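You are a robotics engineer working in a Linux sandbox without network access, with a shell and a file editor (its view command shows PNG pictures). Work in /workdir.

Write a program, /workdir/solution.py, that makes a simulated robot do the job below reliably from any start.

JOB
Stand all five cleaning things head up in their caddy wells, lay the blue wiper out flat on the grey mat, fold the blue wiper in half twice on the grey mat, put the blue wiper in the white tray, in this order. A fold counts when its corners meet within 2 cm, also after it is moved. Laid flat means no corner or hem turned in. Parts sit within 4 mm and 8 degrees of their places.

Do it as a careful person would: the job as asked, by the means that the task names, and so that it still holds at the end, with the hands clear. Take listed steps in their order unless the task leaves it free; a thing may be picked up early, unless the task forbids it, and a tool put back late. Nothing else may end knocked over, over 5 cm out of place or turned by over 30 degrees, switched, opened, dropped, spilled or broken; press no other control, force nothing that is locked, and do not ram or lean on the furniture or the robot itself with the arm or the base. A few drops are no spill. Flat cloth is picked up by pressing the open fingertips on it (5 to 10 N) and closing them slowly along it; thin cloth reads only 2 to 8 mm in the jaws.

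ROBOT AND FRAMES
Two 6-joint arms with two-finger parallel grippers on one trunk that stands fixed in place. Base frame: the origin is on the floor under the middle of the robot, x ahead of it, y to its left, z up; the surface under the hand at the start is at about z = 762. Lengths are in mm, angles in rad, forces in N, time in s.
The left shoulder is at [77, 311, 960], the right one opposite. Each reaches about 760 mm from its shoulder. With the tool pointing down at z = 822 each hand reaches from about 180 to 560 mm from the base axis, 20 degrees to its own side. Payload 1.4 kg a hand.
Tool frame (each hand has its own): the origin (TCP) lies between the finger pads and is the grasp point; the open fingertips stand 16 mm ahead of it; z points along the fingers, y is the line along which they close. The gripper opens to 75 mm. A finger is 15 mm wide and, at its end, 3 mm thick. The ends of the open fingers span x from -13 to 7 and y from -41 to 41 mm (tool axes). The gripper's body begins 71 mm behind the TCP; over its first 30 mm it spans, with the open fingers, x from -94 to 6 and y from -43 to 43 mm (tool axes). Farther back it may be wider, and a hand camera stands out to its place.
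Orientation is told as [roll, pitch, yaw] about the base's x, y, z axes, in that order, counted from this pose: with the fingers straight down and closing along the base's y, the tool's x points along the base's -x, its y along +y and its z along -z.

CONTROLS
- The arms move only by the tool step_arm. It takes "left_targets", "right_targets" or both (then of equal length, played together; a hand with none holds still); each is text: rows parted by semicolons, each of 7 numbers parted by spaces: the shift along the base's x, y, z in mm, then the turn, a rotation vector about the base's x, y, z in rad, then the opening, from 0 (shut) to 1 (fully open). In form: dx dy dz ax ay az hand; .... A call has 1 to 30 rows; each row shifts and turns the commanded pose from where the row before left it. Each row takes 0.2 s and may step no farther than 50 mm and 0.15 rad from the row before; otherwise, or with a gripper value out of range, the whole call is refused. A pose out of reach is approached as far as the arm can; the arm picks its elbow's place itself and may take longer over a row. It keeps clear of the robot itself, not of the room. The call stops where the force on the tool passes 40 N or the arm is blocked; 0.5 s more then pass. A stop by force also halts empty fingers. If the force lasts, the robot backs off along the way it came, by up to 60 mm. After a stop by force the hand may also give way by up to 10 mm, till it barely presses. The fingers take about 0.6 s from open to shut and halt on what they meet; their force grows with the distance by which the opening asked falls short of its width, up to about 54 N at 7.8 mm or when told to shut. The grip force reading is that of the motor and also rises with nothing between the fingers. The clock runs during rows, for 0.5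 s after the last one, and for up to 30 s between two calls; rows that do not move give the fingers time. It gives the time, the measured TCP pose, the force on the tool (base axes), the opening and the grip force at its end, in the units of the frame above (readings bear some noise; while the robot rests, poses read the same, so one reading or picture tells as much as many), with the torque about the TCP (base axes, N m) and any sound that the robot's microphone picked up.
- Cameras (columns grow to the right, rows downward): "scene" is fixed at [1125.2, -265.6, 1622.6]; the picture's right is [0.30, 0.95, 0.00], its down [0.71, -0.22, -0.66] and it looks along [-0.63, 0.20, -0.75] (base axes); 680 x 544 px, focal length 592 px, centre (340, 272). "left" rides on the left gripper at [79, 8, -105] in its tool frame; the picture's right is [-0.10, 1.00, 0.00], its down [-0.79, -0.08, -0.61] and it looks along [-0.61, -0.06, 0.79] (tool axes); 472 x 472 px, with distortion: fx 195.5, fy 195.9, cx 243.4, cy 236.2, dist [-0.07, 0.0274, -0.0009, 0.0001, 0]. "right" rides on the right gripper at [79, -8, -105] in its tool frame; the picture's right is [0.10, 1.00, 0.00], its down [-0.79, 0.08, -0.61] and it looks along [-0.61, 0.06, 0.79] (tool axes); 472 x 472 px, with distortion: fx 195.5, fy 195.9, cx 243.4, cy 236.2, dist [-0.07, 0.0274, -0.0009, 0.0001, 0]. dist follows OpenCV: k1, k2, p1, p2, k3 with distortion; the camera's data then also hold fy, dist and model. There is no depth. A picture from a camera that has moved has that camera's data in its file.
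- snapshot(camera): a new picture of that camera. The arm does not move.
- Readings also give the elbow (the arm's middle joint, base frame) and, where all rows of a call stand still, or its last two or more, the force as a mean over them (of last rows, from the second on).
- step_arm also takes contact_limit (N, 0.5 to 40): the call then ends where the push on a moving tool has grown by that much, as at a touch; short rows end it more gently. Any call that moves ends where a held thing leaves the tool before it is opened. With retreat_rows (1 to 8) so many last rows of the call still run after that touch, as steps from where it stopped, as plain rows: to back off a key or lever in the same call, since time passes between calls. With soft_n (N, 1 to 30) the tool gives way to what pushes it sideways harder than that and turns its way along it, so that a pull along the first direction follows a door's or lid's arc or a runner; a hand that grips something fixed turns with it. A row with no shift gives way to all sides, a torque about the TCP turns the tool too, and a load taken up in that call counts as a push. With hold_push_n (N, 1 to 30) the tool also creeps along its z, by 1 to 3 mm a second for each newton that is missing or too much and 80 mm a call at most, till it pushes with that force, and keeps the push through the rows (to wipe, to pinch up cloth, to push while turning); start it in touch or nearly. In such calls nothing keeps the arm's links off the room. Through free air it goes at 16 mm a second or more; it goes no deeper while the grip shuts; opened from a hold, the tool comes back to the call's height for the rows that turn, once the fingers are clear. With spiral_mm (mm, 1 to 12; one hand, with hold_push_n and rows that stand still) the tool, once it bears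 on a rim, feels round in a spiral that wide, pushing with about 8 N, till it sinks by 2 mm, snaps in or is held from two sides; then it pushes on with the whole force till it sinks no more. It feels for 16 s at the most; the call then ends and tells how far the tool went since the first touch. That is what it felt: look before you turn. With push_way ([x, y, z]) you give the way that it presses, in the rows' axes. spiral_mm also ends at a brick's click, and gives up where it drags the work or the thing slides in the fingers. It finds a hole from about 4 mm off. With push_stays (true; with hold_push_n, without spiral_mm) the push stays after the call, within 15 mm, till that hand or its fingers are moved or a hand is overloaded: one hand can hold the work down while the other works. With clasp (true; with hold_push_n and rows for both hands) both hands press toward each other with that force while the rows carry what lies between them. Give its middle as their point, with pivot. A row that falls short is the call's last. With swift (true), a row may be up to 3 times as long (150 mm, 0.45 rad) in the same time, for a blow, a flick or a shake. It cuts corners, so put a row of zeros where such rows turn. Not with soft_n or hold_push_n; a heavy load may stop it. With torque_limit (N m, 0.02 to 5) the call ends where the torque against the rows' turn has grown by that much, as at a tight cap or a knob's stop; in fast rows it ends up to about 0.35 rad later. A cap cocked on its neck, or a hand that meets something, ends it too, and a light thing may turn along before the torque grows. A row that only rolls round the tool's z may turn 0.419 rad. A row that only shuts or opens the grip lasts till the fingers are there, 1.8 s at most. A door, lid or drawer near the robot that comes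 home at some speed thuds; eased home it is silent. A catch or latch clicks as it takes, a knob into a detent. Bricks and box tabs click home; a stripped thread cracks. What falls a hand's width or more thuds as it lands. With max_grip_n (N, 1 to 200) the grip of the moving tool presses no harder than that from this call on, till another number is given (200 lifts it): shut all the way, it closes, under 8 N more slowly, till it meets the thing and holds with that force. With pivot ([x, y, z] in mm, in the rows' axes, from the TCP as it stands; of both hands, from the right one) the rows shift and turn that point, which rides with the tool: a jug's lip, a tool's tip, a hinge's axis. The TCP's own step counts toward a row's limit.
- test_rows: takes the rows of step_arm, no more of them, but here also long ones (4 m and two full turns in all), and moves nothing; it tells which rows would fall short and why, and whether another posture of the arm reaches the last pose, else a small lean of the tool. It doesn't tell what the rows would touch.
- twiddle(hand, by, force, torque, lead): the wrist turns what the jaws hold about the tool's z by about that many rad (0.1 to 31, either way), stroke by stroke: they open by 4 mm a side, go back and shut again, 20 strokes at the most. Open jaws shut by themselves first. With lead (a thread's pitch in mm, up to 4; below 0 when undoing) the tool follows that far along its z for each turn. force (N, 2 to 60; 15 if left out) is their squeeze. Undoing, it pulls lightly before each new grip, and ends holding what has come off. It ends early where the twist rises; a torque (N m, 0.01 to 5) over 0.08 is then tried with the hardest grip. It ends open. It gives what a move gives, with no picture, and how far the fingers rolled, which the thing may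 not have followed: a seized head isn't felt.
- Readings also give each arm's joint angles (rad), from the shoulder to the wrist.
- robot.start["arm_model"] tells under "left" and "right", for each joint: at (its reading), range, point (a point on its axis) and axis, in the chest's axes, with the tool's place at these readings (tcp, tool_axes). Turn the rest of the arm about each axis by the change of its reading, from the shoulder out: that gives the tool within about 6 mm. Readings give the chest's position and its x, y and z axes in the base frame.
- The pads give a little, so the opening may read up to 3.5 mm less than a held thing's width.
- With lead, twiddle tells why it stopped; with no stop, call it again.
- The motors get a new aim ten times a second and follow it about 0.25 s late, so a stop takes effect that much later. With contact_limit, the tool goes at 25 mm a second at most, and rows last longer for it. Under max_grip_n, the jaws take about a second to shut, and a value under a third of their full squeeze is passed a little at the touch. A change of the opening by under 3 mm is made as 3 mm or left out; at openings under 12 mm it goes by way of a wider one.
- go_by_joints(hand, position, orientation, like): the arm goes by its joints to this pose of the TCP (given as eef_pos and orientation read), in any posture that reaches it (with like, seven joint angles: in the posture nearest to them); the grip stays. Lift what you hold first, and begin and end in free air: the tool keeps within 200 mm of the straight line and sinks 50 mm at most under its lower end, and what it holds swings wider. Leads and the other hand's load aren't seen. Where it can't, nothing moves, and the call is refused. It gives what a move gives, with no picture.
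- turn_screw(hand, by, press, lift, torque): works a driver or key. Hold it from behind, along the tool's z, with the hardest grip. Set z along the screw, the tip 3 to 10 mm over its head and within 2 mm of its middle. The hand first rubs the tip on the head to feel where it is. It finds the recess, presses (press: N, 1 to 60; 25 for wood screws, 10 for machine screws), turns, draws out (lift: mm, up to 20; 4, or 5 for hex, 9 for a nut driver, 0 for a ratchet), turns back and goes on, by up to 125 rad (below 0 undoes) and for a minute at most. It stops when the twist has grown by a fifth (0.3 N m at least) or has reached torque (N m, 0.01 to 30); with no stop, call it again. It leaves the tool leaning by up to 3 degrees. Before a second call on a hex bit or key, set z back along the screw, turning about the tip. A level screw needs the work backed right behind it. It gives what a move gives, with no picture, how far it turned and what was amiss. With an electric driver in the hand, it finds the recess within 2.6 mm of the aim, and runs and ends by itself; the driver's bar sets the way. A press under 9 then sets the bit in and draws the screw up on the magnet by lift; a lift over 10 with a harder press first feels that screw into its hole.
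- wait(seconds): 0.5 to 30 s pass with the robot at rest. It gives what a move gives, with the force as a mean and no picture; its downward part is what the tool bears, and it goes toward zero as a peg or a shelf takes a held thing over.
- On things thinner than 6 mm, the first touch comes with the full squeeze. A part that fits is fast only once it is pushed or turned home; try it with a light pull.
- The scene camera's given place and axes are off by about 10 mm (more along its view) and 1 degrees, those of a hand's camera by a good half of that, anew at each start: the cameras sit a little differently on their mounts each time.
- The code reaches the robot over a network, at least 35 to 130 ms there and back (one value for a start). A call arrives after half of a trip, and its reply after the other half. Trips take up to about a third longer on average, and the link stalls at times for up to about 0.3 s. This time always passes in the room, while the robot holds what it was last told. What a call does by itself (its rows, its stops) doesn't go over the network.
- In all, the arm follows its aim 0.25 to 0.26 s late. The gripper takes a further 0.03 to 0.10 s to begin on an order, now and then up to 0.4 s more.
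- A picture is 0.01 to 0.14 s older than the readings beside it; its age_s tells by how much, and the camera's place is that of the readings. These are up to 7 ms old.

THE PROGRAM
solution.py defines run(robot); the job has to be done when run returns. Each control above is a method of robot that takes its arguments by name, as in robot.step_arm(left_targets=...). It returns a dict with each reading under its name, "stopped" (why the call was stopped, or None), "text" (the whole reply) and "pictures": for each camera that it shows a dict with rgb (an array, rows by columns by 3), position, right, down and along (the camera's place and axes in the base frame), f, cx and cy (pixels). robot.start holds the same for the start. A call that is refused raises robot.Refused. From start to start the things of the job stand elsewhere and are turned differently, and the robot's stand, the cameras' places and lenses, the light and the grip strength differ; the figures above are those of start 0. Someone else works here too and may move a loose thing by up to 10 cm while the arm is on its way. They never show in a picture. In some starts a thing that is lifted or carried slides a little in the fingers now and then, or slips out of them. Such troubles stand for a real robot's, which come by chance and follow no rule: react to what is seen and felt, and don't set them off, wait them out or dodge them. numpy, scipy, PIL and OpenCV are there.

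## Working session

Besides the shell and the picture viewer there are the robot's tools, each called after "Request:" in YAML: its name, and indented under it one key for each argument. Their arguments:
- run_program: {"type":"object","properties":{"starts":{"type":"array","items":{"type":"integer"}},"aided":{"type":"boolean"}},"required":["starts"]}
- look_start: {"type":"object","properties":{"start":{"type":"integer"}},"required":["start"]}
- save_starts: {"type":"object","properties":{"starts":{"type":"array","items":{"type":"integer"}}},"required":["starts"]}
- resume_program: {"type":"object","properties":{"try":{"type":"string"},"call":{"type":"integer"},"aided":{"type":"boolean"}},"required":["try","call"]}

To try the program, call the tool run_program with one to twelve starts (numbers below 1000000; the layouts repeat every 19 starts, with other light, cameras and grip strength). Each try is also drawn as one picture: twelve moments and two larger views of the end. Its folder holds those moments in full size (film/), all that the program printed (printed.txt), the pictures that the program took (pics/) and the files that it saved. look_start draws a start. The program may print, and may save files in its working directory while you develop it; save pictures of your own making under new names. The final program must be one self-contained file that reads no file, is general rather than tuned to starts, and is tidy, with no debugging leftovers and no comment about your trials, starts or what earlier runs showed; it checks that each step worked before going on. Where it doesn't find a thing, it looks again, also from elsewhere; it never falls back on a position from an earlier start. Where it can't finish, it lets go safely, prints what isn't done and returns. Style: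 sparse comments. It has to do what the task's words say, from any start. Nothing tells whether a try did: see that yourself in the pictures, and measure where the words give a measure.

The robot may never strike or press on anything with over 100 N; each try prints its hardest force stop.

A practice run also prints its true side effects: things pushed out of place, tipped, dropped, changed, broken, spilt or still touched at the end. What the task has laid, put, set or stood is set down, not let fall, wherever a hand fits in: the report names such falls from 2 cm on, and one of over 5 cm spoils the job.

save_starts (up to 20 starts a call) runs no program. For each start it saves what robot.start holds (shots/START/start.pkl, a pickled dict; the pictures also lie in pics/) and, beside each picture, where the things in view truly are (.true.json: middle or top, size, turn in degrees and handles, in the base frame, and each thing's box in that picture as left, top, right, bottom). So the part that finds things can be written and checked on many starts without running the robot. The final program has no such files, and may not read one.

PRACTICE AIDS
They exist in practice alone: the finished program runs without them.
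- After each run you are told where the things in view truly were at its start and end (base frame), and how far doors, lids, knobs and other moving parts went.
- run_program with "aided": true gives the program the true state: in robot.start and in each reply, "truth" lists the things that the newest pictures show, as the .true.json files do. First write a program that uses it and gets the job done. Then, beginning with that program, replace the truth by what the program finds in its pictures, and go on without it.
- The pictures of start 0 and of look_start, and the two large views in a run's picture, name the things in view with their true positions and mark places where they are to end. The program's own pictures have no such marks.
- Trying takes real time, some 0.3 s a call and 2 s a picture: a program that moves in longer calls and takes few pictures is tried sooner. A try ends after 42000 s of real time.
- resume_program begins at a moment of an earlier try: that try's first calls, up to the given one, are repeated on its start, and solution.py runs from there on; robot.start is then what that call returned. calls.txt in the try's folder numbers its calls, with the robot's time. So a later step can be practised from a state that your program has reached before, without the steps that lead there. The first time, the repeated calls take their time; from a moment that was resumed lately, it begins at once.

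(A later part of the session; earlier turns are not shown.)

```bash
cd /workdir && cat src/cloth.py
```

```text
SIDE = 294.0
# The fingertips close along `out`; with a share of 1 only the finger on that side travels.
# They stop pressing down when the gap has shrunk to `rest`.
Pinch = namedtuple("Pinch", "point out width share force tilt rest", defaults=(0.0, 8.5, 0.0, 0.0))


def upright(yaw):
    return tool_pose((0, 0, 0), yaw)


def yaw_of(T):
    return bearing(level(T[:3, 1])) - np.pi / 2


class Wiper:
    """Handles the blue wiper and lays it out flat."""

    def __init__(self, rig):
        self.rig, self.left, self.right = rig, rig.left, rig.right
        self.mat = rig.mat.pose[:3, 3]
        self.sideways = {arm: -arm.sign * np.pi / 2 for arm in (self.right, self.left)}
        self.sheet, self.holds, self.doubled = None, {}, False
        self.random, self.doubt = np.random.default_rng(0), 0

    def survey(self, z=MAT_TOP):
        self.rig.park()
        STATE["tag"] = "survey"  #DBG
        self.sheet = Sheet(self.rig.look("scene"), [body for name, body in self.rig.solids.items() if name != "tray"], z)
        report(self)  #DBG
        return self.sheet

    def stances(self, arm, pinch, facing):
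        """Ways for this hand to make the pinch, best first: cost and the poses above, at and after it."""
        found = []
        yaws = bearing(pinch.out) + vec(-1, 1) * np.pi / 2
        for yaw in yaws if facing is None else yaws[np.cos(yaws - facing) > 0]:
            for lean in (0, 0.1, -0.1, 0.2, -0.2, 0.3, -0.3, 0.4, -0.4, 0.5, 0.6, 0.7):
                T = at_tip(pinch.point, rot(pinch.tilt * np.cross(Z, pinch.out)) @ tool_pose((0, 0, 0), yaw, lean, yaw)[:3, :3])
                poses = np.array([shifted(T, 65 * Z), T, shifted(T, -pinch.out * pinch.share * pinch.width / 2)])
                if arm.reaches(poses, 0.08).all() and arm.reaches(arm.pushing(T, -pinch.force * Z), 0) and room(arm.balls(poses, pinch.width), self.rig.solids.values()).min() > 8:
                    found.append((abs(lean) + 0.1 * abs(arm.joints_for(T)[5]), poses))
        return sorted(found, key=lambda stance: stance[0])

    def choose(self, pinches, yaws=None):
        options = [[(cost, arm, poses) for cost, poses in self.stances(arm, pinch, (yaws or {}).get(arm))] for arm, pinch in pinches.items()]
        holding = [arm.balls([arm.aim]) for arm in self.holds if arm not in pinches]
        for choice in sorted(itertools.product(*options), key=lambda choice: sum(option[0] for option in choice)):
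            balls = [arm.balls(poses, 45) for _, arm, poses in choice] + holding
            if len(balls) == 1 or apart(*balls).min() > 15:
                return {arm: poses for _, arm, poses in choice}
        return None

    def approach(self, aim, arms, yaws):
        """Brings the hands over the places that aim(sheet) names, and corrects these by a look from there."""
        rig, wanted = self.rig, lambda: {arm: pinch for arm, pinch in aim(self.sheet).items() if arm in arms}
        for arm in rig.arms.values():
            if arm not in arms and arm not in self.holds:
                rig.park(arm)
        pinches = wanted()
        poses = self.choose(pinches, yaws)
        for _ in range(3):
            if not poses:
                raise Trouble("the hands can't get at the blue wiper")
            for arm, pinch in pinches.items():
                rig.travel(arm, poses[arm][0], pinch.width / 75)
            STATE["tag"] = "hover"  #DBG
            for arm, pinch in pinches.items():
                self.sheet.refine(rig.learn(arm), pinch.point)
            planned, pinches = pinches, wanted()
            log("refined", [pinches[arm].point - planned[arm].point for arm in pinches])  #DBG
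            poses = self.choose(pinches, {arm: yaw_of(poses[arm][1]) for arm in poses})
            if poses and all(norm(pinches[arm].point - planned[arm].point) < 25 for arm in pinches):
                return pinches, poses
        raise Trouble("the blue wiper isn't where it was seen")

    def take(self, aim, yaws=None):
        arms = list(aim(self.sheet))
        for harder in range(3):
            pinches, poses = self.approach(aim, arms, yaws)
            self.pinch({arm: pinch._replace(force=pinch.force + harder) for arm, pinch in pinches.items()}, poses)
            arms = [arm for arm in arms if arm.gap < 0.5]
            if not arms:
                return
            for arm in arms:
                del self.holds[arm]
        raise Trouble("the fingers don't get hold of the blue wiper")

    def lower(self, goals, height=12):
        """Comes down to just over the poses; gives how far each hand has to aim aside to get there."""
        above = {arm: shifted(goal, height * Z) for arm, goal in goals.items()}
        self.rig.move(above, 20)
        self.rig.settle(above, 2.0, 2)
        return {arm: level(tip_of(arm.aim) - tip_of(above[arm])) for arm in goals}

    def gather(self, pinches, poses):
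        """Presses the fingertips on the cloth and closes them along it, so that it rises between them."""
        rig, lags = self.rig, self.lower({arm: poses[arm][1] for arm in poses})
        count = max(5 if pinch.rest else 7 for pinch in pinches.values())
        # Rows without any shift would wait for the fingers.
        pushes = {arm: [shifted(arm.pushing(T, -pinch.force * Z), lags[arm] - k % 2 * 0.2 * Z)
                        for k, T in enumerate([poses[arm][1], *between(*poses[arm][1:], count)])] for arm, pinch in pinches.items()}
        rig.move({arm: [shifted(poses[arm][1], lags[arm]), pushes[arm][0]] for arm in poses}, 8)
        STATE["tag"] = "pressed"; [(rig.look(arm.side), log("pressed", arm.side, arm.tip - pinches[arm].point, arm.force)) for arm in poses]  #DBG
        for rows in (count, 4, 2):
            closing = {arm: np.linspace(arm.opening, pinches[arm].rest / 75, rows + 1)[1:] for arm in poses}
            if rig.play({arm: path[-rows:] for arm, path in pushes.items()}, closing):
                break
        eased = {arm: shifted(poses[arm][2], lags[arm] + 7 * Z) for arm in poses if pinches[arm].rest}
        if eased:
            STATE["tag"] = "tent"; [rig.look(arm.side) for arm in poses]  #DBG
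            rig.move(eased, 10)

    def pinch(self, pinches, poses):
        self.gather(pinches, poses)
        self.holds.update({arm: (pinches[arm], poses[arm][2]) for arm in poses})
        self.rig.grip({arm: 0.0 for arm in poses}, 3 if any(arm.opening for arm in poses) else 1)
        self.rig.move({arm: shifted(poses[arm][2], 25 * Z) for arm in poses}, 12)
        STATE["tag"] = "lifted"; [(self.rig.look(arm.side), log("lifted", arm.side, "GAP", arm.gap)) for arm in poses]  #DBG

    def check_holds(self):
        if any(arm.gap < 0.5 for arm in self.holds):
            raise Trouble("the fingers don't hold the blue wiper")

    def route(self, goals, speed=20, square=False, starts=None):
        return {arm: leaned(arm, path, square) for arm, path in self.rig.plan(goals, speed, starts).items()}

    def carry(self, goals, speed=20, square=False):
        paths = self.route(goals, speed, square)
        if not self.rig.allows(paths, -4):
            raise Trouble("there is no room to carry the blue wiper")
        for _ in range(3):
            finished = self.rig.play(paths)
            self.check_holds()
            if finished:
                return
            if max(norm(arm.force) for arm in paths) > 25:
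                break
            done = sum(np.linalg.norm(tip_of(path) - arm.tip, axis=1) for arm, path in paths.items()).argmin()
            paths = {arm: path[done:] for arm, path in paths.items()}
        raise Trouble("the arms were stopped with the blue wiper")

    def first_allowed(self, options, square=False, margin=10):
        """The first of these lists of poses that the arms can follow."""
        for goals in options:
            if self.rig.allows(self.route(goals, 45, square, {arm: poses[0] for arm, poses in goals.items()}), margin):
                return goals
        raise Trouble("there is no room to lay the blue wiper down")

    def unpinch(self):
        """Opens the fingers along the surface, which draws the pleat between them flat again."""
        rig, paths, openings = self.rig, {}, {}
        for arm in self.holds:
            pinch, taken = self.holds[arm]
            out = unit(level(arm.aim[:3, :3] @ taken[:3, :3].T @ pinch.out))
            down = shifted(arm.aim, (pinch.point[2] - tip_of(arm.aim)[2]) * Z)
            paths[arm] = [arm.pushing(shifted(down, out * pinch.share * pinch.width * k / 16), -4 * Z) for k in (0, 0, *range(9))]
            openings[arm] = np.r_[0, 0, np.linspace(0, pinch.width / 75, 9)]
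        rig.play(paths, openings)
        STATE["tag"] = "opened"; [rig.look(arm.side) for arm in paths]  #DBG
        self.withdraw(*paths)

    def withdraw(self, *arms):
        openings = {arm: np.maximum(arm.opening, (0, 0, 0.3, 0.6)) for arm in arms}
        self.rig.play({arm: leaned(arm, between(arm.aim, shifted(arm.aim, 60 * Z), 4)) for arm in arms}, openings)
        for arm in arms:
            del self.holds[arm]

    def let_go(self):
        """Leaves the wiper to one hand, which lays it down over the mat."""
        rig, arms = self.rig, sorted(self.holds, key=lambda arm: (arm.gap > 0.5, -arm.sign))
        for arm in arms:
            if arm is arms[-1] and arm.gap > 0.5 and arm.tip[2] > MAT_TOP + 40:
                spots = (vec(0, -30, max(arm.tip[2] - MAT_TOP, 200)), vec(-20, 60, 60), vec(-30, 130, 12))
                rig.play(self.route({arm: [at_tip(self.place() + spot * vec(1, arm.sign, 1), upright(0)) for spot in spots]}, 25))
            rig.grip({arm: 0.5}, 3)
            rig.play(self.route({arm: shifted(arm.aim, vec(0, 30 * arm.sign, 50))}, 15))
            del self.holds[arm]
            rig.park(arm)

    def tighten(self, square, slack=14):
        """Moves the hands apart until the cloth between them is taut; gives their distance."""
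        for _ in range(14):
            way = unit(level(self.left.tip - self.right.tip))
            self.carry({arm: shifted(arm.aim, way * arm.sign * 8) for arm in self.holds}, square=square)
            span = norm(self.left.tip - self.right.tip)
            if norm(tip_of(self.left.aim) - tip_of(self.right.aim)) - span > slack:
                break
        log("span %.0f" % span, self.left.force, self.right.force)  #DBG
        return span

    @staticmethod
    def along_edge(sheet, corner, turn):
        """A pinch on the edge, a little way counter-clockwise from a corner."""
        along = unit(sheet.ring[(corner.index + 45) % len(sheet.ring)] - corner.point)
        inward = np.cross(Z, along)
        return Pinch(sheet.edge_point(corner.point + 75 * along, -inward) + (16 + 18 * abs(turn)) * inward, rot(turn * Z) @ -along, 54)

    def hang_up(self, top):
        """Lifts the wiper high with the right hand, by its edge, so that no corner is crushed."""
        arm = self.right
        tips = sorted(self.sheet.corners, key=lambda corner: 25 * corner.angle - corner.point[1] + self.random.normal(0, self.doubt))
        for tip, turn in itertools.product(tips, (0, -0.2, 0.2, -0.4, 0.4, -0.6, -0.8)):
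            # The broad sides of the fingers face away from the heap, or they would clamp its folds.
            yaws = {arm: bearing(np.cross(Z, self.along_edge(self.sheet, tip, turn).out))}
            if all(self.choose({arm: self.along_edge(self.sheet, tip, turn + more)}, yaws) for more in (-0.12, 0.12)):
                break
        judge(self, "drag%.1f" % turn, tip.point)  #DBG
        self.take(lambda sheet: {arm: self.along_edge(sheet, sheet.corner_near(tip.point), turn)}, yaws)
        halfway = at_tip((arm.tip + top) / 2 + 80 * Z, upright(wrap(yaw_of(arm.aim)) / 2))
        self.carry({arm: [shifted(arm.aim, 100 * Z), halfway, at_tip(top, upright(-0.5))]}, 30)

    def hanging(self, view, centre):
        """The hanging wiper's picture, cast on an upright plane through this point; and that plane's level axis."""
        across = unit(np.cross(centre - view.eye, Z))
        heights, runs = np.arange(MAT_TOP + 40, self.right.tip[2] - 90, 2.0), np.arange(-130, 131, 2.0)
        grid = level(centre) + heights[:, None, None] * Z + runs[:, None] * across
        labels, count = ndimage.label(view.evidence(grid, "wiper")[0] > 0.5)
        if not count:
            raise Trouble("the hanging wiper isn't in sight")
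        return grid[labels == 1 + np.bincount(labels.ravel())[1:].argmax()], across

    def lowest(self, views, guess):
        """Where the views' rays through the wiper's lowest point meet, and by how much they miss."""
        rays = []
        for view in views:
            points = self.hanging(view, guess)[0]
            rays.append(unit(points[points[:, 2] < points[:, 2].min() + 5].mean(0) - view.eye))
        asides = [np.eye(3) - np.outer(ray, ray) for ray in rays]
        tip = np.linalg.solve(sum(asides) + 0.003 * np.eye(3), sum(aside @ view.eye for aside, view in zip(asides, views)) + 0.003 * guess)
        return tip, max(norm(aside @ (tip - view.eye)) for aside, view in zip(asides, views))

    def section(self, views, point):
        """The middle, the length and the heading of the wiper's level section near this point."""
        axes, ends = [], []
        for view in views:
            points, across = self.hanging(view, point)
            runs = (points[np.abs(points[:, 2] - point[2]) < 4] - point) @ across
            if not len(runs):
                raise Trouble("the hanging wiper isn't in sight")
            axes.append(across[:2])
            ends.append((runs.min(), runs.max()))
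        middle = np.linalg.lstsq(np.r_[axes, 0.2 * np.eye(2)], np.r_[np.mean(ends, 1), 0, 0], rcond=None)[0]
        widths = np.ptp(ends, axis=1)
        chords = [(length, way) for length in range(50, 101, 10) for way in np.arange(-2.7, 0.4, 0.1)]
        length, way = min(chords, key=lambda chord: norm(np.hypot(chord[0] * (axes @ heading(chord[1])[:2]), 22) - widths) + abs(chord[0] - 75) / 5)
        log("NOTE section", widths.round(), middle.round(), length, round(way, 1))  #DBG
        return point + vec(*middle, 0), length, way

    def catch(self):
        """Takes the hanging wiper in the left hand, by its edge just above the lowest corner."""
        rig, arm, views, tip = self.rig, self.left, [], self.right.tip - 300 * Z
        facing = lambda point, way, back: at_tip(point - back * heading(way), tool_pose((0, 0, 0), way, 1.4, way)[:3, :3])
        STATE["tag"] = "air"  #DBG
        for way in (-1.7, -0.5, -1.1):
            rig.travel(arm, facing(tip + 60 * Z, way, 125), 1.0)
            rig.wait(0.5)
            views.append(rig.look(arm.side))
            tip, miss = self.lowest(views, tip)
        rig.look("scene"); log("NOTE tip", (tip - self.right.tip).round(), "miss %.0f" % miss, (own_corners(rig) - tip).round().astype(int).tolist())  #DBG
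        middle, length, way = self.section(views, tip + 48 * Z)
        edge = middle - (length / 2 - 20) * heading(way)
        way = np.clip(way, -1.7, -0.6)
        rig.travel(arm, facing(edge, way, 70))
        rig.settle({arm: facing(edge, way, 70)}, 3, 1)
        rig.move({arm: shifted(arm.aim, 70 * heading(way))}, 14)
        rig.look(arm.side)  #DBG
        rig.grip({arm: 0.0}, 6)
        rig.look(arm.side); log("NOTE caught", arm.gap, (own_corners(rig) - arm.tip).round().astype(int).tolist() if rig.look("scene") else "")  #DBG
        if arm.gap > 0.5:
            self.holds[arm] = None
        return arm in self.holds

    def lay(self, way, yaws, square, aside=(0, 0)):
        """Hangs the wiper taut between the hands and draws it down on the mat, going ahead (1) or back (-1)."""
        def poses(spots, span):
            splays = [np.interp(spot[2] - MAT_TOP, (40, 250), (0, 0.25)) for spot in spots]
            return {arm: [at_tip(spot + arm.sign * span / 2 * Y, rot(-arm.sign * splay * X) @ upright(yaws[arm])[:3, :3])
                          for spot, splay in zip(spots, splays)] for arm in yaws}

        span, middle = norm(self.left.tip - self.right.tip), vec(400, self.mat[1] - 15, MAT_TOP)
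        rises = (poses([middle + vec(dx, 0, z), middle + 320 * Z], span) for z in (200, 120) for dx in (0, 50, -50))
        rise = self.first_allowed(({arm: [arm.aim, shifted(arm.aim, 50 * Z), *path] for arm, path in rise.items()} for rise in rises), square, 0)
        self.carry(rise, 25, square)
        span = self.tighten(square)
        STATE["tag"] = "hang"; self.rig.look("scene")  #DBG
        shifts = ((0, 0), (15, 0), (-15, 0), (0, -15), (30, 0), (-30, 0), (-15, -25), (15, -25), (0, -50))
        steps = lambda drag: ((SIDE + drag, SIDE + 2), (SIDE + drag - 70, SIDE - 26), (drag - 10, 45), (drag - 45, 20), (0, 6))
        lays = self.first_allowed((poses([self.place(dx, dy) + vec(*aside, 0) + vec(way * (SIDE / 2 - 10 - back), 0, z) for back, z in steps(drag)], span)
                                   for drag in (100, 80, 60) for dx, dy in shifts), square, 5)
        self.carry(lays, 20, square)
        STATE["tag"] = "down"; self.rig.look("scene")  #DBG

    def place(self, dx=0, dy=0):
        """Where on the mat the wiper is to lie: within easy reach, and away from the caddy."""
        caddy = self.rig.solids["caddy"]
        crowded = caddy.gap(self.mat + np.outer(np.linspace(-150, 150, 7), X) + vec(0, SIDE / 2, 10)).min() < 110
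        return self.mat + vec(np.clip(430 - self.mat[0], -15, 15) + dx, (-28 if crowded else np.clip(-self.mat[1], -12, 12)) + dy, 0)

    def pair(self, first, second):
        """Pinches at two points that close along the line between them."""
        right, left = sorted((first, second), key=lambda point: point[1])
        share = np.clip((norm(left - right) - 165) / 45, 0, 1)
        return {self.right: Pinch(right, unit(right - left), 45, share), self.left: Pinch(left, unit(left - right), 45, share)}

    def at_hem(self, sheet, first, second):
        """Pinches on the edge between two corners, which follow each other counter-clockwise."""
        first, second = (sheet.corner_near(point).point for point in (first, second))
        along = unit(second - first)
        edges = [sheet.edge_point(point, np.cross(along, Z)) for point in (first + 31 * along, second - 31 * along)]
        return self.pair(*(edge + 11 * np.cross(Z, along) for edge in edges))

    def hems(self):
        """Pairs of corners that may be the ends of a clean hem, the likeliest first."""
        sheet, found = self.sheet, []
        for a, b in itertools.permutations(sheet.corners, 2):
            along, edge = b.point - a.point, sheet.stretch(a.index, b.index)
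            bulge = np.cross(edge - a.point, unit(along))[:, 2]
            if 230 < norm(along) < SIDE + 30 and len(edge) * sheet.CELL < 1.5 * norm(along) and abs(unit(along)[1]) > 0.4:
                cost = (abs(norm(along) - SIDE) / 40 + np.abs(np.r_[bulge[:30], bulge[-30:]]).max() / 15 + np.ptp(bulge) / 70
                        + sum(max(0, abs(corner.angle - 1.55) - 0.15) for corner in (a, b)) * 2 + 0.1 * (along[1] < 0))
                if self.doubled:
                    # The crease lies nearest, and a true corner has trailed farthest.
                    cost += (sheet.ring[:, 0].max() - max(a.point[0], b.point[0])) / 40 + 0.8 * (along[0] > 30) + 3 * (along[1] < 0)
                found.append((cost, a.point, b.point))
        return sorted(found, key=lambda hem: hem[0])

    def on_mat(self, margin=0):
        return (np.abs(apply(inv(self.rig.mat.pose), self.sheet.ring)[:, :2]) < MAT_HALF - margin).all()

    def nearer_first(self, point):
        return sorted(self.rig.arms.values(), key=lambda arm: -arm.sign * point[1])

    def examine(self, corners):
        """Improves the outline round these corners by a close look at each."""
        rig = self.rig
        for corner in sorted(corners, key=lambda corner: -corner[0]):
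            arm = self.nearer_first(corner)[0]
            far = corner[0] > self.sheet.middle[0]
            goals = (leaned(arm, at_tip(corner + vec(-20 if far else 75, 0, z), upright(0)))[0] for z in (60, 100, 140))
            goal = next((goal for goal in goals if room(arm.balls([goal], 75), rig.solids.values()).min() > 12), None)
            if goal is not None:
                if apart(arm.balls([goal], 75), rig.other(arm).balls([rig.other(arm).aim])).min() < 60:
                    rig.park(rig.other(arm))
                rig.travel(arm, goal, 1.0)
                STATE["tag"] = "examine"  #DBG
                self.sheet.refine(rig.learn(arm), corner, 130)

    def stance(self, pinch, arms):
        return next(((arm, stances[0][1]) for arm in arms if (stances := self.stances(arm, pinch, None))), (None, None))

    def iron(self, corner, out, reach):
        """Pins the cloth with one finger, sweeps a turned-up corner outward with the other and presses it down."""
        rig, width, tilt = self.rig, min(75, reach - 6), 0.15
        pinch = Pinch(corner - (reach - width / 2 - 9) * out, out, width, 1 + 18 / width, 4, -tilt)
        arm, poses = self.stance(pinch, self.nearer_first(corner))
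        if not arm:
            return
        _, end, begin = poses
        rig.park(rig.other(arm))
        rig.travel(arm, leaned(arm, shifted(begin, 65 * Z))[0], 0.0)
        STATE["tag"] = "hover"; rig.look(arm.side)  #DBG
        lag = self.lower({arm: begin}, 25)[arm]
        swept = shifted(end, width / 2 * tilt * Z)
        flat = at_tip(tip_of(end), rot((tilt + 0.03) * np.cross(Z, out)) @ end[:3, :3])
        pushes = [arm.pushing(T, -pinch.force * Z) for T in [begin, begin, *between(begin, swept, 8), *between(swept, flat, 3), flat, flat]]
        path = np.array([shifted(T, lag) for T in [*between(shifted(begin, 25 * Z), begin, 3), *pushes]])
        rig.play({arm: leaned(arm, path, True, 0.02)}, {arm: np.r_[[0] * 4, np.linspace(0, 1, 9), [1] * 5] * width / 75})
        STATE["tag"] = "opened"; rig.look(arm.side); log("ironed", arm.tip - tip_of(flat), arm.force)  #DBG
        rig.play(self.route({arm: shifted(arm.aim, 65 * Z)}, 15))

    def flaws(self):
        """How far the spread wiper is from flat: in size, along its hems, and at each corner as seen from two sides."""
        blunt = self.sheet.misfit(SIDE, SIDE)[2]
        self.examine(self.sheet.quad())
        size, stray, closer = self.sheet.misfit(SIDE, SIDE)
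        log("NOTE flaws", round(size), round(stray), blunt.round(), closer.round(), "true", miss_of(self))  #DBG
        return size, stray, np.sort([blunt, closer], 0)

    def across(self, sheet, share):
        """Pinches on the left and right hems, this share of the way from the near corners to the far ones."""
        corners, pinches = sheet.quad(), {}
        for arm, near, far in ((self.right, *corners[:2]), (self.left, *corners[:1:-1])):
            along = unit(far - near)
            out = arm.sign * np.cross(Z, along)
            pinches[arm] = Pinch(sheet.edge_point(near + share * (far - near), out) - 12 * out, along, 42)
        return pinches

    def abreast(self, yaws, spots, span, tilt=0.7, lean=0.3):
        """Poses with the hands to the left and right of these spots, tilted ahead as they near the mat."""
        tilts = [np.interp(spot[2] - MAT_TOP, (30, 120), (tilt, 0)) for spot in spots]
        leans = {self.right: 0.3, self.left: lean} if yaws is self.sideways else dict.fromkeys(yaws, 0)
        return {arm: [at_tip(spot + arm.sign * span / 2 * Y, rot(-tilt * Y) @ tool_pose((0, 0, 0), yaw, leans[arm], yaw)[:3, :3])
                      for spot, tilt in zip(spots, tilts)] for arm, yaw in yaws.items()}

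    def lay_doubled(self, yaws, drop, way=-1):
        """Draws the hanging wiper taut and lays it down doubled along the line between the hands, going ahead (1) or back (-1)."""
        def lay(lean, drag, end):
            steps = ((drop + drag, drop + 7), (drop + drag - 80, drop - 21), (drag - 35, 40), (drag - 70, 20), (0, 8))
            spots = np.array([end + vec(-way * back, 0, z) for back, z in steps])
            if slanting:
                # A corner hangs beyond each hand: the left one is trailed out sideways, the right one is kept off the mat.
                spots += [(0, 20, 0), (0, 20, 0), (0, 20, 25), (0, -5, 15), (0, -40, 3)]
            paths = self.abreast(yaws, spots, span, 0.7 if way < 0 else -0.4, lean)
            paths[self.right] = [shifted(T, slanting * z * Z) for T, z in zip(paths[self.right], (0, 0, 25, 40, 52))]
            return {arm: [*path, shifted(path[-1], vec(10 * (way > 0), 45 * arm.sign, 7))] for arm, path in paths.items()}

        slanting, span = yaws is not self.sideways, self.tighten(False) + 5
        STATE["tag"] = "hang"; self.rig.look("scene")  #DBG
        x = max(self.mat[0] - 170, 315) if way < 0 else max(self.mat[0] - 120, 325, 295 + 0.6 * self.mat[1]) + drop
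        end = vec(x, min(self.place()[1], self.mat[1] - np.clip(self.mat[1] / 2, -12, 42 if way < 0 else 28)), MAT_TOP)
        shifts = itertools.product((110, 95, 80, 60), (0, 15, 30, 50), (0, 15, -10, 30, -30, 55, -55) if way < 0 else (0, -10, 15, 30), (0.3, 0.05))
        paths = self.first_allowed((lay(lean, drag, end + vec(-way * dx, dy, 0)) for drag, dx, dy, lean in shifts), False, 4)
        self.carry({arm: path[:-1] for arm, path in paths.items()}, 18)
        STATE["tag"] = "down"; self.rig.look("scene")  #DBG
        if slanting:
            self.rig.grip({self.right: 0.5}, 4)
        self.rig.play(self.route({arm: [arm.aim, path[-1]] for arm, path in paths.items()}, 8), {arm: max(0.2, arm.opening) for arm in paths})
        self.withdraw(*yaws)
        self.doubled = way < 0

    def lay_ridge(self, share, way=-1):
        self.take(lambda sheet: self.across(sheet, share), self.sideways)
        middle = level(self.left.tip + self.right.tip) / 2 + (MAT_TOP + share * SIDE + 10) * Z
        self.carry(self.abreast(self.sideways, [middle], norm(self.left.tip - self.right.tip)))
        self.lay_doubled(self.sideways, share * SIDE - 21, way)

    def lay_slanting(self):
        """Doubles the wiper along a line beside its diagonal, which leaves one whole hem bare."""
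        rig, left, right = self.rig, self.left, self.right
        top, yaws = vec(440, -150, MAT_TOP + 480), {right: -1.2, left: -np.pi / 2}
        self.hang_up(top)
        for spin in (-0.5, 0.5, -1.3, 1.3):
            self.carry({right: at_tip(top, upright(spin))}, 30)
            if self.catch():
                self.carry(self.abreast(yaws, [vec(440, self.mat[1] / 2 - 20, MAT_TOP + 290)], norm(left.tip - right.tip) - 20))
                return self.lay_doubled(yaws, 243)
            rig.play(self.route({left: shifted(left.aim, -110 * left.aim[:3, 2])}))
        raise Trouble("the left hand doesn't catch the blue wiper")

    def lay_square(self, limit):
        """Lays the wiper out by its best hem, if there is one that the hands can get at."""
        log("NOTE hems", [round(float(h[0]), 1) for h in self.hems()[:3]])  #DBG
        yaws = {self.right: 0.0, self.left: 0.0}
        for cost, first, second in self.hems():
            if cost < limit and self.choose(self.at_hem(self.sheet, first, second), yaws):
                judge(self, "hem", first, second)  #DBG
                self.take(lambda sheet: self.at_hem(sheet, first, second), yaws)
                self.doubled = False
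                self.lay(np.sign(second[1] - first[1]), yaws, True)
                self.unpinch()
                return True
        return False

    def tidy(self):
        """Irons curled corners; tells whether the wiper then lies flat, and whether a corner stays turned in."""
        for last in (False, True):
            size, stray, (least, most) = self.flaws()
            if last or most.max() < 8:
                break
            for corner, blunt in zip(self.sheet.quad(), most):
                if blunt >= 8:
                    self.iron(corner, unit(corner - self.sheet.middle), np.clip(2 * blunt + 15, 52, 81))
            self.survey()
        turned = least.max() > 8 or most.max() > 15
        return size < 13 and stray < 9 and not turned and self.on_mat(), turned

    def turn_over(self):
        """Brings the underside up, so that what was tucked under can be ironed."""
        self.lay_ridge(0.69)
        self.survey()
        corners = self.sheet.quad()
        self.examine(corners[1:3])
        for k, blunt in zip((1, 2), self.sheet.misfit(SIDE, 0.69 * SIDE)[2][1:3]):
            log("NOTE turned", k, round(blunt))  #DBG
            if blunt > 9:
                out = unit(unit(corners[k] - corners[k - 1]) + unit(corners[k] - corners[k + 1]))
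                self.iron(corners[k], out, np.clip(2 * blunt + 15, 52, 81))
        self.survey()
        self.lay_square(6)

    def spread(self):
        lays = 0
        for _ in range(8):
            try:
                sheet = self.survey()
                checkpoint(self.rig, "spread", doubled=self.doubled, stage=0)  #DBG
                flat, turned = self.tidy() if max(sheet.misfit(SIDE, SIDE)[:2]) < 24 else (False, False)
                if flat:
                    return
                lays += 1
                if lays < 6 and turned and self.choose(self.across(self.sheet, 0.69), self.sideways):
                    self.turn_over()
                elif lays > 4 or sheet.area < (0.4 if self.doubled else 0.75) * SIDE ** 2 or not self.lay_square(2.6):
                    lays = 0
                    self.lay_slanting()
            except Trouble as trouble:
                log("TROUBLE", trouble, why())  #DBG
                self.doubled &= not self.holds
                self.let_go()
            self.doubt = 40
        self.survey()
        raise Trouble("the blue wiper could not be laid flat")
```

```bash
cd /workdir && cat src/arm.py src/space.py src/rig.py
```

```text
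FINGERTIP, TIP = vec(5.1, 39.1, 16.0), vec(2, 0, 15)
# A finger is a triangular plate. Along the tool's z: its far edge and its half thickness.
FINGER = [(13.5, -9, 2), (8, -13, 2.5), (1, -19, 3.2), (-7, -26, 4.2), (-16, -35, 5.6), (-27, -48, 7.7),
          (-40, -66, 10.2), (-58, -94, 13.5)]
PALM = np.array(list(itertools.product((-95, -18), (-50, 50), (-62, -230))), float)


def hand_balls(gap):
    """Balls (x, y, z, radius) that fill the hand, in the tool frame."""
    balls = [(x, way * (gap / 2 + r), z, r) for z, edge, r in FINGER for way in (-1, 1)
             for x in np.linspace(edge + r, 7 - r, 5)]
    balls += [(x, y, -87, 18) for x in (-82, -57, -32, -8) for y in (-28, 0, 28)]
    balls += [(-44, 0, z, 31) for z in (-110, -140, -170, -200)]
    return np.array(balls + [(5, 0, -123, 7), (25, 0, -123, 7), (45, 0, -123, 7), (81, 0, -121, 23)], float)


def finger_corners(gap, way):
    """Corners of a solid a little larger than one finger, in the tool frame."""
    sections = [(17.5, -6, 2)] + FINGER
    return np.array([(x, way * (gap / 2 + y), z) for z, edge, r in sections for x in (edge - 1, 9) for y in (-2, 2 * r + 2)])


class Arm:
    """One arm, with a model of how its true pose departs from the readings, learned from its camera."""

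    # Joint offsets, base shift and turn, camera shift and turn, sag, play.
    USUAL = np.r_[np.zeros(10), np.radians(-0.6), np.zeros(7), np.radians([0.05, 0.08, 0.4, 0.21, 0.17])]
    DOUBT = np.r_[np.radians([0.5, 0.5, 0.8, 4, 3, 4]), 18, 10, 4, np.radians([0.25, 0.6, 1.2]),
                  4, 4, 9, np.radians([0.45] * 3), np.radians([0.03, 0.06, 0.2, 0.15, 0.12])]
    STIFFNESS = vec(80, 80, 80, 10, 10, 10)

    def __init__(self, start, side):
        self.side, self.sign = side, 1 if side == "left" else -1
        self.chain = Chain(start, side)
        self.error, self.doubt = self.USUAL.copy(), np.diag(self.DOUBT ** 2)
        self.sightings, self.tips = [], []
        self.opening, self.load = 1.0, np.zeros((0, 4))
        self.take(start)
        self.command = self.reading
        self.mount = inv(self.reading) @ View(start["pictures"][side]).told
        self.calibrate()

    def take(self, reply):
        get = lambda key: np.array(reply[f"{self.side}_{key}"], float)
        self.reading = pose(get("eef_pos"), Rotation.from_euler("xyz", get("orientation")).as_matrix() @ TOOL_DOWN)
        self.joints = self.chain.inverse(self.reading)
        self.force, self.gap, self.squeeze = get("contact_force"), float(get("finger_gap")), float(get("finger_force"))

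    def slack(self, q, error):
        loads = self.chain.loads(q)
        slack = error[:6] + loads * np.r_[0, error[18:21], 0, 0]
        return slack + np.tanh(loads * 10) * np.r_[0, 0, 0, error[21:23], 0]

    def footing(self, error):
        return nudged(pose(self.chain.base), error[6:12]) @ pose(-self.chain.base)

    def tool_at(self, q, error=None):
        error = self.error if error is None else error
        return self.footing(error) @ self.chain.forward(q + self.slack(q, error))

    def true_mount(self, error=None):
        return self.mount @ nudged(np.eye(4), (self.error if error is None else error)[12:18])

    def joints_for(self, T):
        q = self.chain.inverse(inv(self.footing(self.error)) @ T)
        return q - self.slack(q - self.slack(q, self.error), self.error)

    def pushing(self, T, force, point=TIP):
        """The aim at which the soft joints make the tool, held up at T, push with this force."""
        q = self.joints_for(T)
        tool, points, axes = self.chain.frames(q)
        torques = (np.cross(apply(tool, point) - points, force) * axes).sum(1) / 1000
        return self.tool_at(q + torques / self.STIFFNESS)

    def reaches(self, T, margin=0.04):
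        return self.chain.margin(self.joints_for(np.asarray(T))) > margin

    def balls(self, T, gap=None):
        """Centres and radii of balls that fill the load, the hand and the arm at tool poses T."""
        hand = np.r_[self.load, hand_balls(self.gap if gap is None else gap)]
        T = np.asarray(T)
        points = self.chain.frames(self.joints_for(T))[1]
        links = [points[..., j, :] * (1 - f) + points[..., j + 1, :] * f for j in (1, 2) for f in (0.2, 0.4, 0.6, 0.8, 1)]
        links = np.stack(links + [points[..., 4, :], points[..., 0, :]], -2) + self.error[6:9]
        centres = hand[:, :3] @ np.swapaxes(T[..., :3, :3], -1, -2) + T[..., None, :3, 3]
        return np.concatenate([centres, links], -2), np.r_[hand[:, 3], [44] * 10, 60, 50]

    @property
    def pose(self):
        return self.tool_at(self.joints)

    @property
    def aim(self):
        return self.tool_at(self.chain.inverse(self.command))

    @property
    def tip(self):
        return apply(self.pose, TIP)

    def camera_spread(self, q):
        camera = lambda error: self.tool_at(q, error) @ self.true_mount(error)
        now = camera(self.error)
        J = np.array([twist_between(now, camera(self.error + step)) for step in np.diag(self.DOUBT) * 0.01]).T
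        J /= self.DOUBT * 0.01
        return J @ self.doubt @ J.T + spread_of(0.7, 0.15)

    def add_sighting(self, view, q):
        noise = spread_of(0.4, 0.1)
        values, vectors = np.linalg.eigh(view.info @ np.linalg.inv(np.eye(6) + noise @ view.info))
        self.sightings.append((q, view.pose, (vectors * np.sqrt(np.maximum(values, 0))).T))

    def add_fingertips(self, view):
        """Measures the points of the open fingers where they stand against the mat."""
        for way in (-1, 1):
            point = FINGERTIP * vec(1, way, 1)
            u, v = np.round(view.pixels(apply(inv(self.true_mount()), point))).astype(int)
            patch = view.image[v - 24:v + 25, u - 22:u + 23].mean(2)
            dark = cv2.resize(patch, None, fx=4, fy=4, interpolation=cv2.INTER_CUBIC) < 0.68 * np.median(patch[:8])
            labels = ndimage.label(dark)[0]
            dark &= labels == np.bincount(labels[-1], dark[-1]).argmax()
            rows = np.flatnonzero(dark.any(1))
            if len(rows) and 8 < rows[0] < 170 and np.median(view.map("mat")[v - 24:v + 4, u - 22:u + 23]) > 0.7:
                columns = np.nonzero(dark[rows[0]:rows[0] + 8])[1]
                if np.ptp(columns) < 32 and not dark[:rows[0] + 12, [0, -1]].any():
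                    apex = (vec(columns.mean(), rows[0] - 0.5) + 0.5) / 4 - 0.5 + (u - 22, v - 24)
                    self.tips.append((point, apex, view.pixels))

    def calibrate(self):
        # In the middle of its field the grasp point is read nearly right, however the hand is tilted.
        middle = tool_pose((400, 280 * self.sign, 850))
        blank = (self.chain.inverse(middle), np.eye(4), np.zeros((6, 6)))
        q, seen, roots = (np.array(column) for column in zip(blank, *self.sightings))
        near = lambda apex, reach: sum(norm(apex - tip[1]) < reach for tip in self.tips)
        agreeing = [tip for tip in self.tips if 2 * near(tip[1], 2) > near(tip[1], 55)]

        def misses(scaled):
            error = self.USUAL + scaled * self.DOUBT
            mount, tools = self.true_mount(error), self.tool_at(q, error)
            cameras = tools @ mount
            turn = Rotation.from_matrix(cameras[:, :3, :3] @ seen[:, :3, :3].transpose(0, 2, 1)).as_rotvec()
            twist = np.c_[cameras[:, :3, 3] - seen[:, :3, 3], turn]
            tips = [(pixels(apply(inv(mount), point)) - apex) / 0.6 for point, apex, pixels in agreeing]
            return np.r_[(roots @ twist[..., None]).ravel(), np.ravel(tips), (tools[0] - middle)[:3, 3] / 6, scaled]

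        first = (self.error - self.USUAL) / self.DOUBT
        fit = optimize.least_squares(misses, first, loss="soft_l1", f_scale=2.5, max_nfev=15)
        self.error = self.USUAL + fit.x * self.DOUBT
        self.doubt = np.linalg.inv(fit.jac.T @ fit.jac + 0.1 * np.eye(len(first))) * np.outer(self.DOUBT, self.DOUBT)
def apart(first, second):
    """Least distance between two arms' balls, for each of their poses."""
    (a, ra), (b, rb) = ((centres[..., radii > 3.5, :], radii[radii > 3.5]) for centres, radii in (first, second))
    squares = (a ** 2).sum(-1)[..., None] + (b ** 2).sum(-1)[..., None, :] - 2 * a @ np.swapaxes(b, -1, -2)
    return (np.sqrt(np.maximum(squares, 0)) - ra[:, None] - rb).min((-1, -2))


def nearness(balls, solid):
    centres, radii = balls
    near = np.linalg.norm(centres - solid.pose[:3, 3], axis=-1) < radii + solid.shape.length + solid.shape.radius + 40
    gap = np.full(near.shape, 200.0)
    gap[near] = solid.gap(centres[near])
    return (gap - radii).min(-1)


def room(balls, solids):
    """Least distance of the balls from the robot's trunk and these bodies, for each pose."""
    centres, radii = balls
    gaps = [(BEAM.gap(centres[..., :-12, :]) - radii[:-12]).min(-1) - 8, BEAM.gap(centres[..., -13, :]) - 48]
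    return np.min(gaps + [nearness(balls, solid) for solid in solids], 0)


def level(v):
    return np.asarray(v) * vec(1, 1, 0)


def tip_of(T):
    return T[..., :3, :3] @ TIP + T[..., :3, 3]


def at_tip(tip, R):
    """Tool poses of orientation R that have the fingertips at this point."""
    place = tip - R[..., :3, :3] @ TIP
    T = np.zeros(place.shape[:-1] + (4, 4))
    T[..., :3, :3], T[..., :3, 3], T[..., 3, 3] = R[..., :3, :3], place, 1
    return T


def leaned(arm, path, square=False, margin=0.1):
    """The poses, leaned outward no more than the arm's reach asks; if square, only about the line of the fingertips."""
    path = np.reshape(path, (-1, 4, 4))
    tips = tip_of(path)
    axes = -path[:, :3, 1] if square else np.cross(unit(level(tips - arm.chain.base)), Z)

    def by(leans):
        turned = Rotation.from_rotvec((axes * leans[..., None]).reshape(-1, 3)).as_matrix()
        return at_tip(tips, turned.reshape(leans.shape + (3, 3)) @ path[:, :3, :3])

    leans = np.arange(0, 1.5, 0.05)
    margins = arm.chain.margin(arm.joints_for(by(np.tile(leans[:, None], len(path)))))
    least = leans[(np.minimum(margins, margin) - leans[:, None] * 1e-3).argmax(0)]
    if len(path) > 2:
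        least[:-1] = ndimage.uniform_filter1d(ndimage.maximum_filter1d(least, 3), 3)[:-1]
    return by(least)
class Trouble(Exception):
    """Something that the current step can't cope with."""


def between(A, B, count):
    twist = twist_between(A, B)
    return [nudged(A, twist * (k + 1) / count) for k in range(count)]


def steps_for(A, B, speed):
    twist = twist_between(A, B)
    return max(1, int(np.ceil(max(norm(twist[:3]) / speed, norm(twist[3:]) * 335 / speed))))


def find_square(view, colour, half, z):
    """Pose of the level rectangle of this colour that stands out best from the table."""
    cell, best = 6.0, (-1.0, None)
    ticks = np.arange(-150, 151) * cell
    for yaw in np.radians(np.arange(-45, 45, 5)):
        frame = pose((450, 0, z), rot(yaw * Z))
        points = apply(frame, np.stack(np.meshgrid(ticks, ticks, [0], indexing="ij"), -1)[:, :, 0])
        own, table = (view.evidence(points, name)[0] for name in (colour, "table"))
        inner, outer = (tuple(np.round(2 * (np.array(half)[::-1] + more) / cell).astype(int) | 1) for more in (-3, 20))
        total = lambda image, size: cv2.boxFilter(image, -1, size, normalize=False, borderType=cv2.BORDER_CONSTANT)
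        ring = (total(table - own, outer) - total(table - own, inner)) / (np.prod(outer) - np.prod(inner))
        score = (total(own - table, inner) / np.prod(inner) + ring) / 2
        at = np.unravel_index(score.argmax(), score.shape)
        if score[at] > best[0]:
            best = (float(score[at]), pose(points[at], frame[:3, :3]))
    return best[1]


class Rig:
    """The robot: motion in true poses, and pictures with true camera poses."""

    def __init__(self, robot):
        self.robot = robot
        self.arms = {side: Arm(robot.start, side) for side in SIDES}
        self.left, self.right = self.arms["left"], self.arms["right"]
        self.gains = {camera: vec(1.06, 1, 1) for camera in ("scene", *SIDES)}
        self.scene_pose = self.mat = None
        self.solids = {}
        self.reply = robot.start

    def other(self, arm):
        return self.right if arm is self.left else self.left

    def note(self, reply):
        self.reply = reply
        for arm in self.arms.values():
            arm.take(reply)

    def wait(self, seconds):
        self.note(self.robot.wait(seconds=seconds))

    def play(self, paths, openings=None, **options):
        """Plays one row for each true pose; False if the robot stopped or fell short."""
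        count = max(len(path) for path in paths.values())
        commands, grips = {}, {}
        for arm, path in paths.items():
            path = np.array(list(path) + [path[-1]] * (count - len(path)))
            joints = arm.joints_for(path)
            if (arm.chain.margin(joints) < min(-0.03, arm.chain.margin(arm.joints) - 0.03)).any():
                raise Trouble(f"a move lies beyond the {arm.side} arm's reach")
            commands[arm] = arm.chain.forward(joints)
            grips[arm] = np.broadcast_to((openings or {}).get(arm, arm.opening), count)
        rows = {arm: [] for arm in paths}
        for k in range(count):
            before = {arm: commands[arm][k - 1] if k else arm.command for arm in paths}
            parts = max(steps_for(before[arm], commands[arm][k], 147 if options.get("swift") else 49) for arm in paths)
            for arm in paths:
                twist = twist_between(before[arm], commands[arm][k]) / parts
                twist[np.abs(twist) < vec(*[0.02] * 3, *[1e-4] * 3)] = 0
                rows[arm] += [np.r_[twist, grips[arm][k]]] * parts
        for first in range(0, len(rows[arm]), 30):
            batch = {arm: rows[arm][first:first + 30] for arm in paths}
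            text = {arm.side + "_targets": ";".join(" ".join(f"{v:.5f}" for v in row) for row in batch[arm]) for arm in paths}
            self.note(self.robot.step_arm(**text, **options))
            stopped = self.reply["stopped"] or any("out of reach" in key for key in self.reply)
            for arm in paths:
                arm.opening = batch[arm][-1][6]
                for row in batch[arm]:
                    arm.command = nudged(arm.command, row[:6])
                trace(self, arm, batch[arm], options)  #DBG
                if stopped or "hold_push_n" in options or "soft_n" in options:
                    arm.command = arm.reading
                if stopped and np.ptp(grips[arm]):
                    arm.opening = min(1.0, arm.gap / 75)
            if stopped:
                log("stopped", self.reply["stopped"], [self.reply[key] for key in self.reply if "out of reach" in key])  #DBG
                return False
        return True

    def plan(self, goals, speed=40, starts=None):
        """Straight moves, together, through one pose or a list of poses for each arm."""
        stops = {arm: [starts[arm] if starts else arm.aim, *np.reshape(goal, (-1, 4, 4))] for arm, goal in goals.items()}
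        paths = {arm: [] for arm in goals}
        for k in range(1, len(next(iter(stops.values())))):
            count = max(steps_for(way[k - 1], way[k], speed) for way in stops.values())
            for arm, way in stops.items():
                paths[arm] += between(way[k - 1], way[k], count)
        return paths

    def move(self, goals, speed=40, openings=None, **options):
        return self.play(self.plan(goals, speed), openings, **options)

    def clearance(self, paths, gap=None, skip=()):
        """For each row, the least distance of the moving arms from the things, the trunk and each other."""
        solids = [body for name, body in self.solids.items() if name not in skip]
        balls = {arm: arm.balls(paths[arm], gap) if arm in paths else arm.balls([arm.aim]) for arm in self.arms.values()}
        return np.min([apart(*balls.values()) - 10] + [room(balls[arm], solids) for arm in paths], 0)

    def allows(self, paths, margin=6, **options):
        STATE["asked"] = (self, paths, options)  #DBG
        return all(arm.reaches(path, 0.02).all() for arm, path in paths.items()) and self.clearance(paths, **options).min() > margin

    def travel(self, arm, goal, opening=None):
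        """Swings the arm to a pose, over or round what is in the way."""
        if arm.tip[2] < TABLE + 35:
            self.play({arm: leaned(arm, between(arm.aim, shifted(arm.aim, 60 * Z), 3))})
        start, gap = arm.aim, max(arm.gap, 75 * (opening or 0))
        lowest = lambda path: np.min((lambda centres, radii: centres[..., 2] - radii)(*arm.balls(path, gap)), -1)
        floor = min(TABLE + 80, lowest([start, goal]).min() - 3)
        ends = self.clearance({arm: [start, goal]}, gap)
        if ends[1] < -4:
            raise Trouble(f"there is no room for the {arm.side} arm")
        raised = lambda T, z, aside=0: leaned(arm, shifted(T, vec(0, aside * arm.sign, max(0, z - T[2, 3]))))[0]
        ways = [[]] + [[raised(start, z, aside), raised(goal, z, aside)] for aside in (0, 70) for z in (860, 920, 980, 1040)]
        ways += [[raised(start, z), self.rest_pose(arm), raised(goal, z)] for z in (920, 1020)]
        for margin in (min(25, ends.min() - 3), min(8, ends.min() - 5)):
            for way in ways:
                stops = [start, *way, goal]
                path = np.concatenate([self.joint_path(arm, a, b) for a, b in zip(stops, stops[1:])])
                if self.allows({arm: path}, margin, gap=gap) and lowest(path).min() > floor:
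                    if self.play({arm: path}, None if opening is None else {arm: opening}):
                        return
                    raise Trouble(f"the {arm.side} arm was stopped on its way")
        raise Trouble(f"there is no free way for the {arm.side} arm")

    def settle(self, goals, within=1.2, tries=3):
        """Aims beyond the goals by what the joints' friction holds the tools back."""
        for _ in range(tries):
            misses = {arm: level(tip_of(goal) - arm.tip) for arm, goal in goals.items()}
            aims = {arm: [shifted(arm.aim, miss)] for arm, miss in misses.items() if within < norm(miss) < 15}
            if not aims:
                break
            self.play(aims)

    def joint_path(self, arm, start, goal, speed=42):
        first, last = arm.joints_for(np.array([start, goal]))
        rough = arm.tool_at(np.linspace(first, last, 7))
        count = max(steps_for(a, b, speed / 6) for a, b in zip(rough, rough[1:]))
        return arm.tool_at(np.linspace(first, last, count + 1)[1:])

    def grip(self, openings, rows=1, **options):
        still = {arm: [arm.aim] * rows for arm in openings}
        ramps = {arm: np.linspace(arm.opening, value, rows + 1)[1:] for arm, value in openings.items()}
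        return self.play(still, ramps, **options)

    def look(self, camera, picture=None):
        picture = picture or self.robot.snapshot(camera=camera)["pictures"][camera]
        view = View(picture, self.gains[camera])
        view.name = camera
        if camera in self.arms:
            arm = self.arms[camera]
            view.pose = arm.pose @ arm.true_mount()
            for corners in (PALM, finger_corners(arm.gap, -1), finger_corners(arm.gap, 1)):
                view.cover(apply(arm.pose, corners))
        elif self.scene_pose is not None:
            view.pose = self.scene_pose
        for arm in self.arms.values():
            if arm.side != camera and self.scene_pose is not None:
                view.cover_balls(*arm.balls(arm.pose))
        record(self, view, picture)  #DBG
        return view

    def balance(self, view):
        ticks = np.linspace(-0.9, 0.9, 25)
        points = apply(self.mat.pose, np.stack(np.meshgrid(*np.outer(MAT_HALF, ticks), [0]), -1).reshape(-1, 3))
        pixels = view.project(points)
        colours = view.sample(pixels[view.shows(pixels)])
        colours = colours[likeness(colours, "white") > 0.1]
        if len(colours) > 40:
            grey = np.median(colours, 0)
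            self.gains[view.name] = self.gains[view.name] * (140 if view.name == "scene" else grey[1]) / grey

    def find_mat(self):
        """Finds the mat, which then is the landmark for all cameras."""
        view = self.look("scene")
        self.mat = Body(MAT, find_square(view, "white", MAT_HALF, MAT_TOP))
        self.balance(view)
        view, fits = self.look("scene"), []
        for shift in (0, 35 * X, -35 * X, 35 * Y, -35 * Y):
            mat = Body(MAT, shifted(self.mat.pose, shift), spread_of((15, 15, 0.01), (0.001, 0.001, 4)))
            view.pose, view.spread = view.told, spread_of(10, 0.7)
            align([view], [mat], (14, 8, 4, 2, 2))
            fits.append((mat.share, mat.pose, view.pose))
            if mat.share > 0.75:
                break
        share, self.mat.pose, place = max(fits, key=lambda fit: fit[0])
        log("mat share %.2f" % share, len(fits))  #DBG
        self.scene_pose = place if share > 0.5 else None
        return share > 0.5

    def learn(self, arm):
        """Takes a picture with the hand's camera and improves the arm's model from the mat in it."""
        view = self.look(arm.side)
        self.register(arm, view)
        return view

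    def register(self, arm, view):
        told, spread, wide = view.pose, arm.camera_spread(arm.joints), spread_of(25, 4)
        doubt = np.sqrt(np.diag(spread))
        starts = [(told, spread, 4 + 3 * doubt[:3].max() + 630 * doubt[3:].max()), (told, wide, 28)]
        if not arm.sightings:
            starts += [(shifted(told, self.mat.pose[:3, 3] - find_square(view, "white", MAT_HALF, MAT_TOP)[:3, 3]), wide, 40)]
        found = share = 0
        for view.pose, view.spread, reach in starts:
            align([view], [self.mat], [r for r in (40, 28, 18, 12, 8, 5) if r <= reach] + [3, 2, 2])
            if self.mat.found > 1.12 * found:
                found, share, best = self.mat.found, self.mat.share, (view.pose, view.info)
            if share > 0.88:
                break
        view.pose, view.spread = told, None
        log("register", arm.side, "found %.0f share %.2f" % (found, share), found and twist_between(told, best[0]) * vec(1, 1, 1, 57.3, 57.3, 57.3))  #DBG
        if found < 50 or share < 0.5:
            return False
        view.pose, view.info = best
        if not self.left.sightings + self.right.sightings:
            # The hand knows its place better than the scene camera knows the mat's.
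            shift = level((arm.reading - view.pose @ inv(arm.mount))[:3, 3])
            view.pose, self.mat.pose, self.scene_pose = (shifted(T, shift) for T in (view.pose, self.mat.pose, self.scene_pose))
        arm.add_sighting(view, arm.joints)
        arm.calibrate()
        return True

    def calibrate(self, arm):
        """Shows the mat to the hand's camera from several postures."""
        centre, side = self.mat.pose[:3, 3], arm.sign
        looks = [(-20, 20, 235, 0.0, 0.15, 0.0), (10, 110, 200, -0.9, 0.3, -0.6), (30, -40, 180, 0.7, 0.35, 0.0),
                 (110, 90, 190, -1.5, 0.55, 0.0), (-70, 120, 170, -0.5, 0.5, -1.6), (-60, 10, 240, 0.2, 0.55, 0.2),
                 (-40, 170, 230, -1.3, 0.3, 1.0), (230, 30, 155, -0.3, 0.45, -0.3)]
        for x, y, z, yaw, lean, way in looks:
            place = centre + vec(x, y * side, z)
            place[0] = max(place[0], 350)
            for back in range(0, 300, 15):
                goal = tool_pose(place - back * unit((place - arm.chain.base) * vec(1, 1, 0)), yaw * side, lean, way * side)
                if arm.reaches(goal, 0.08):
                    self.play({arm: self.joint_path(arm, arm.aim, goal)}, {arm: 1.0})
                    self.wait(0.5)
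                    view = self.look(arm.side)
                    if self.register(arm, view):
                        if len(arm.sightings) == 1:
                            self.balance(view)
                        arm.add_fingertips(view)
                    break
        if len(arm.sightings) < 3:
            raise Trouble(f"the {arm.side} hand's camera could not be calibrated on the mat")
        arm.calibrate()

    def rest_pose(self, arm):
        return tool_pose((270, 440 * arm.sign, 1010), 0.5 * arm.sign, 0.15, 0.6 * arm.sign)

    def park(self, *arms):
        for arm in arms or sorted(self.arms.values(), key=lambda arm: arm.tip[0]):
            if norm(twist_between(arm.aim, self.rest_pose(arm))) > 5:
                self.travel(arm, self.rest_pose(arm))
```

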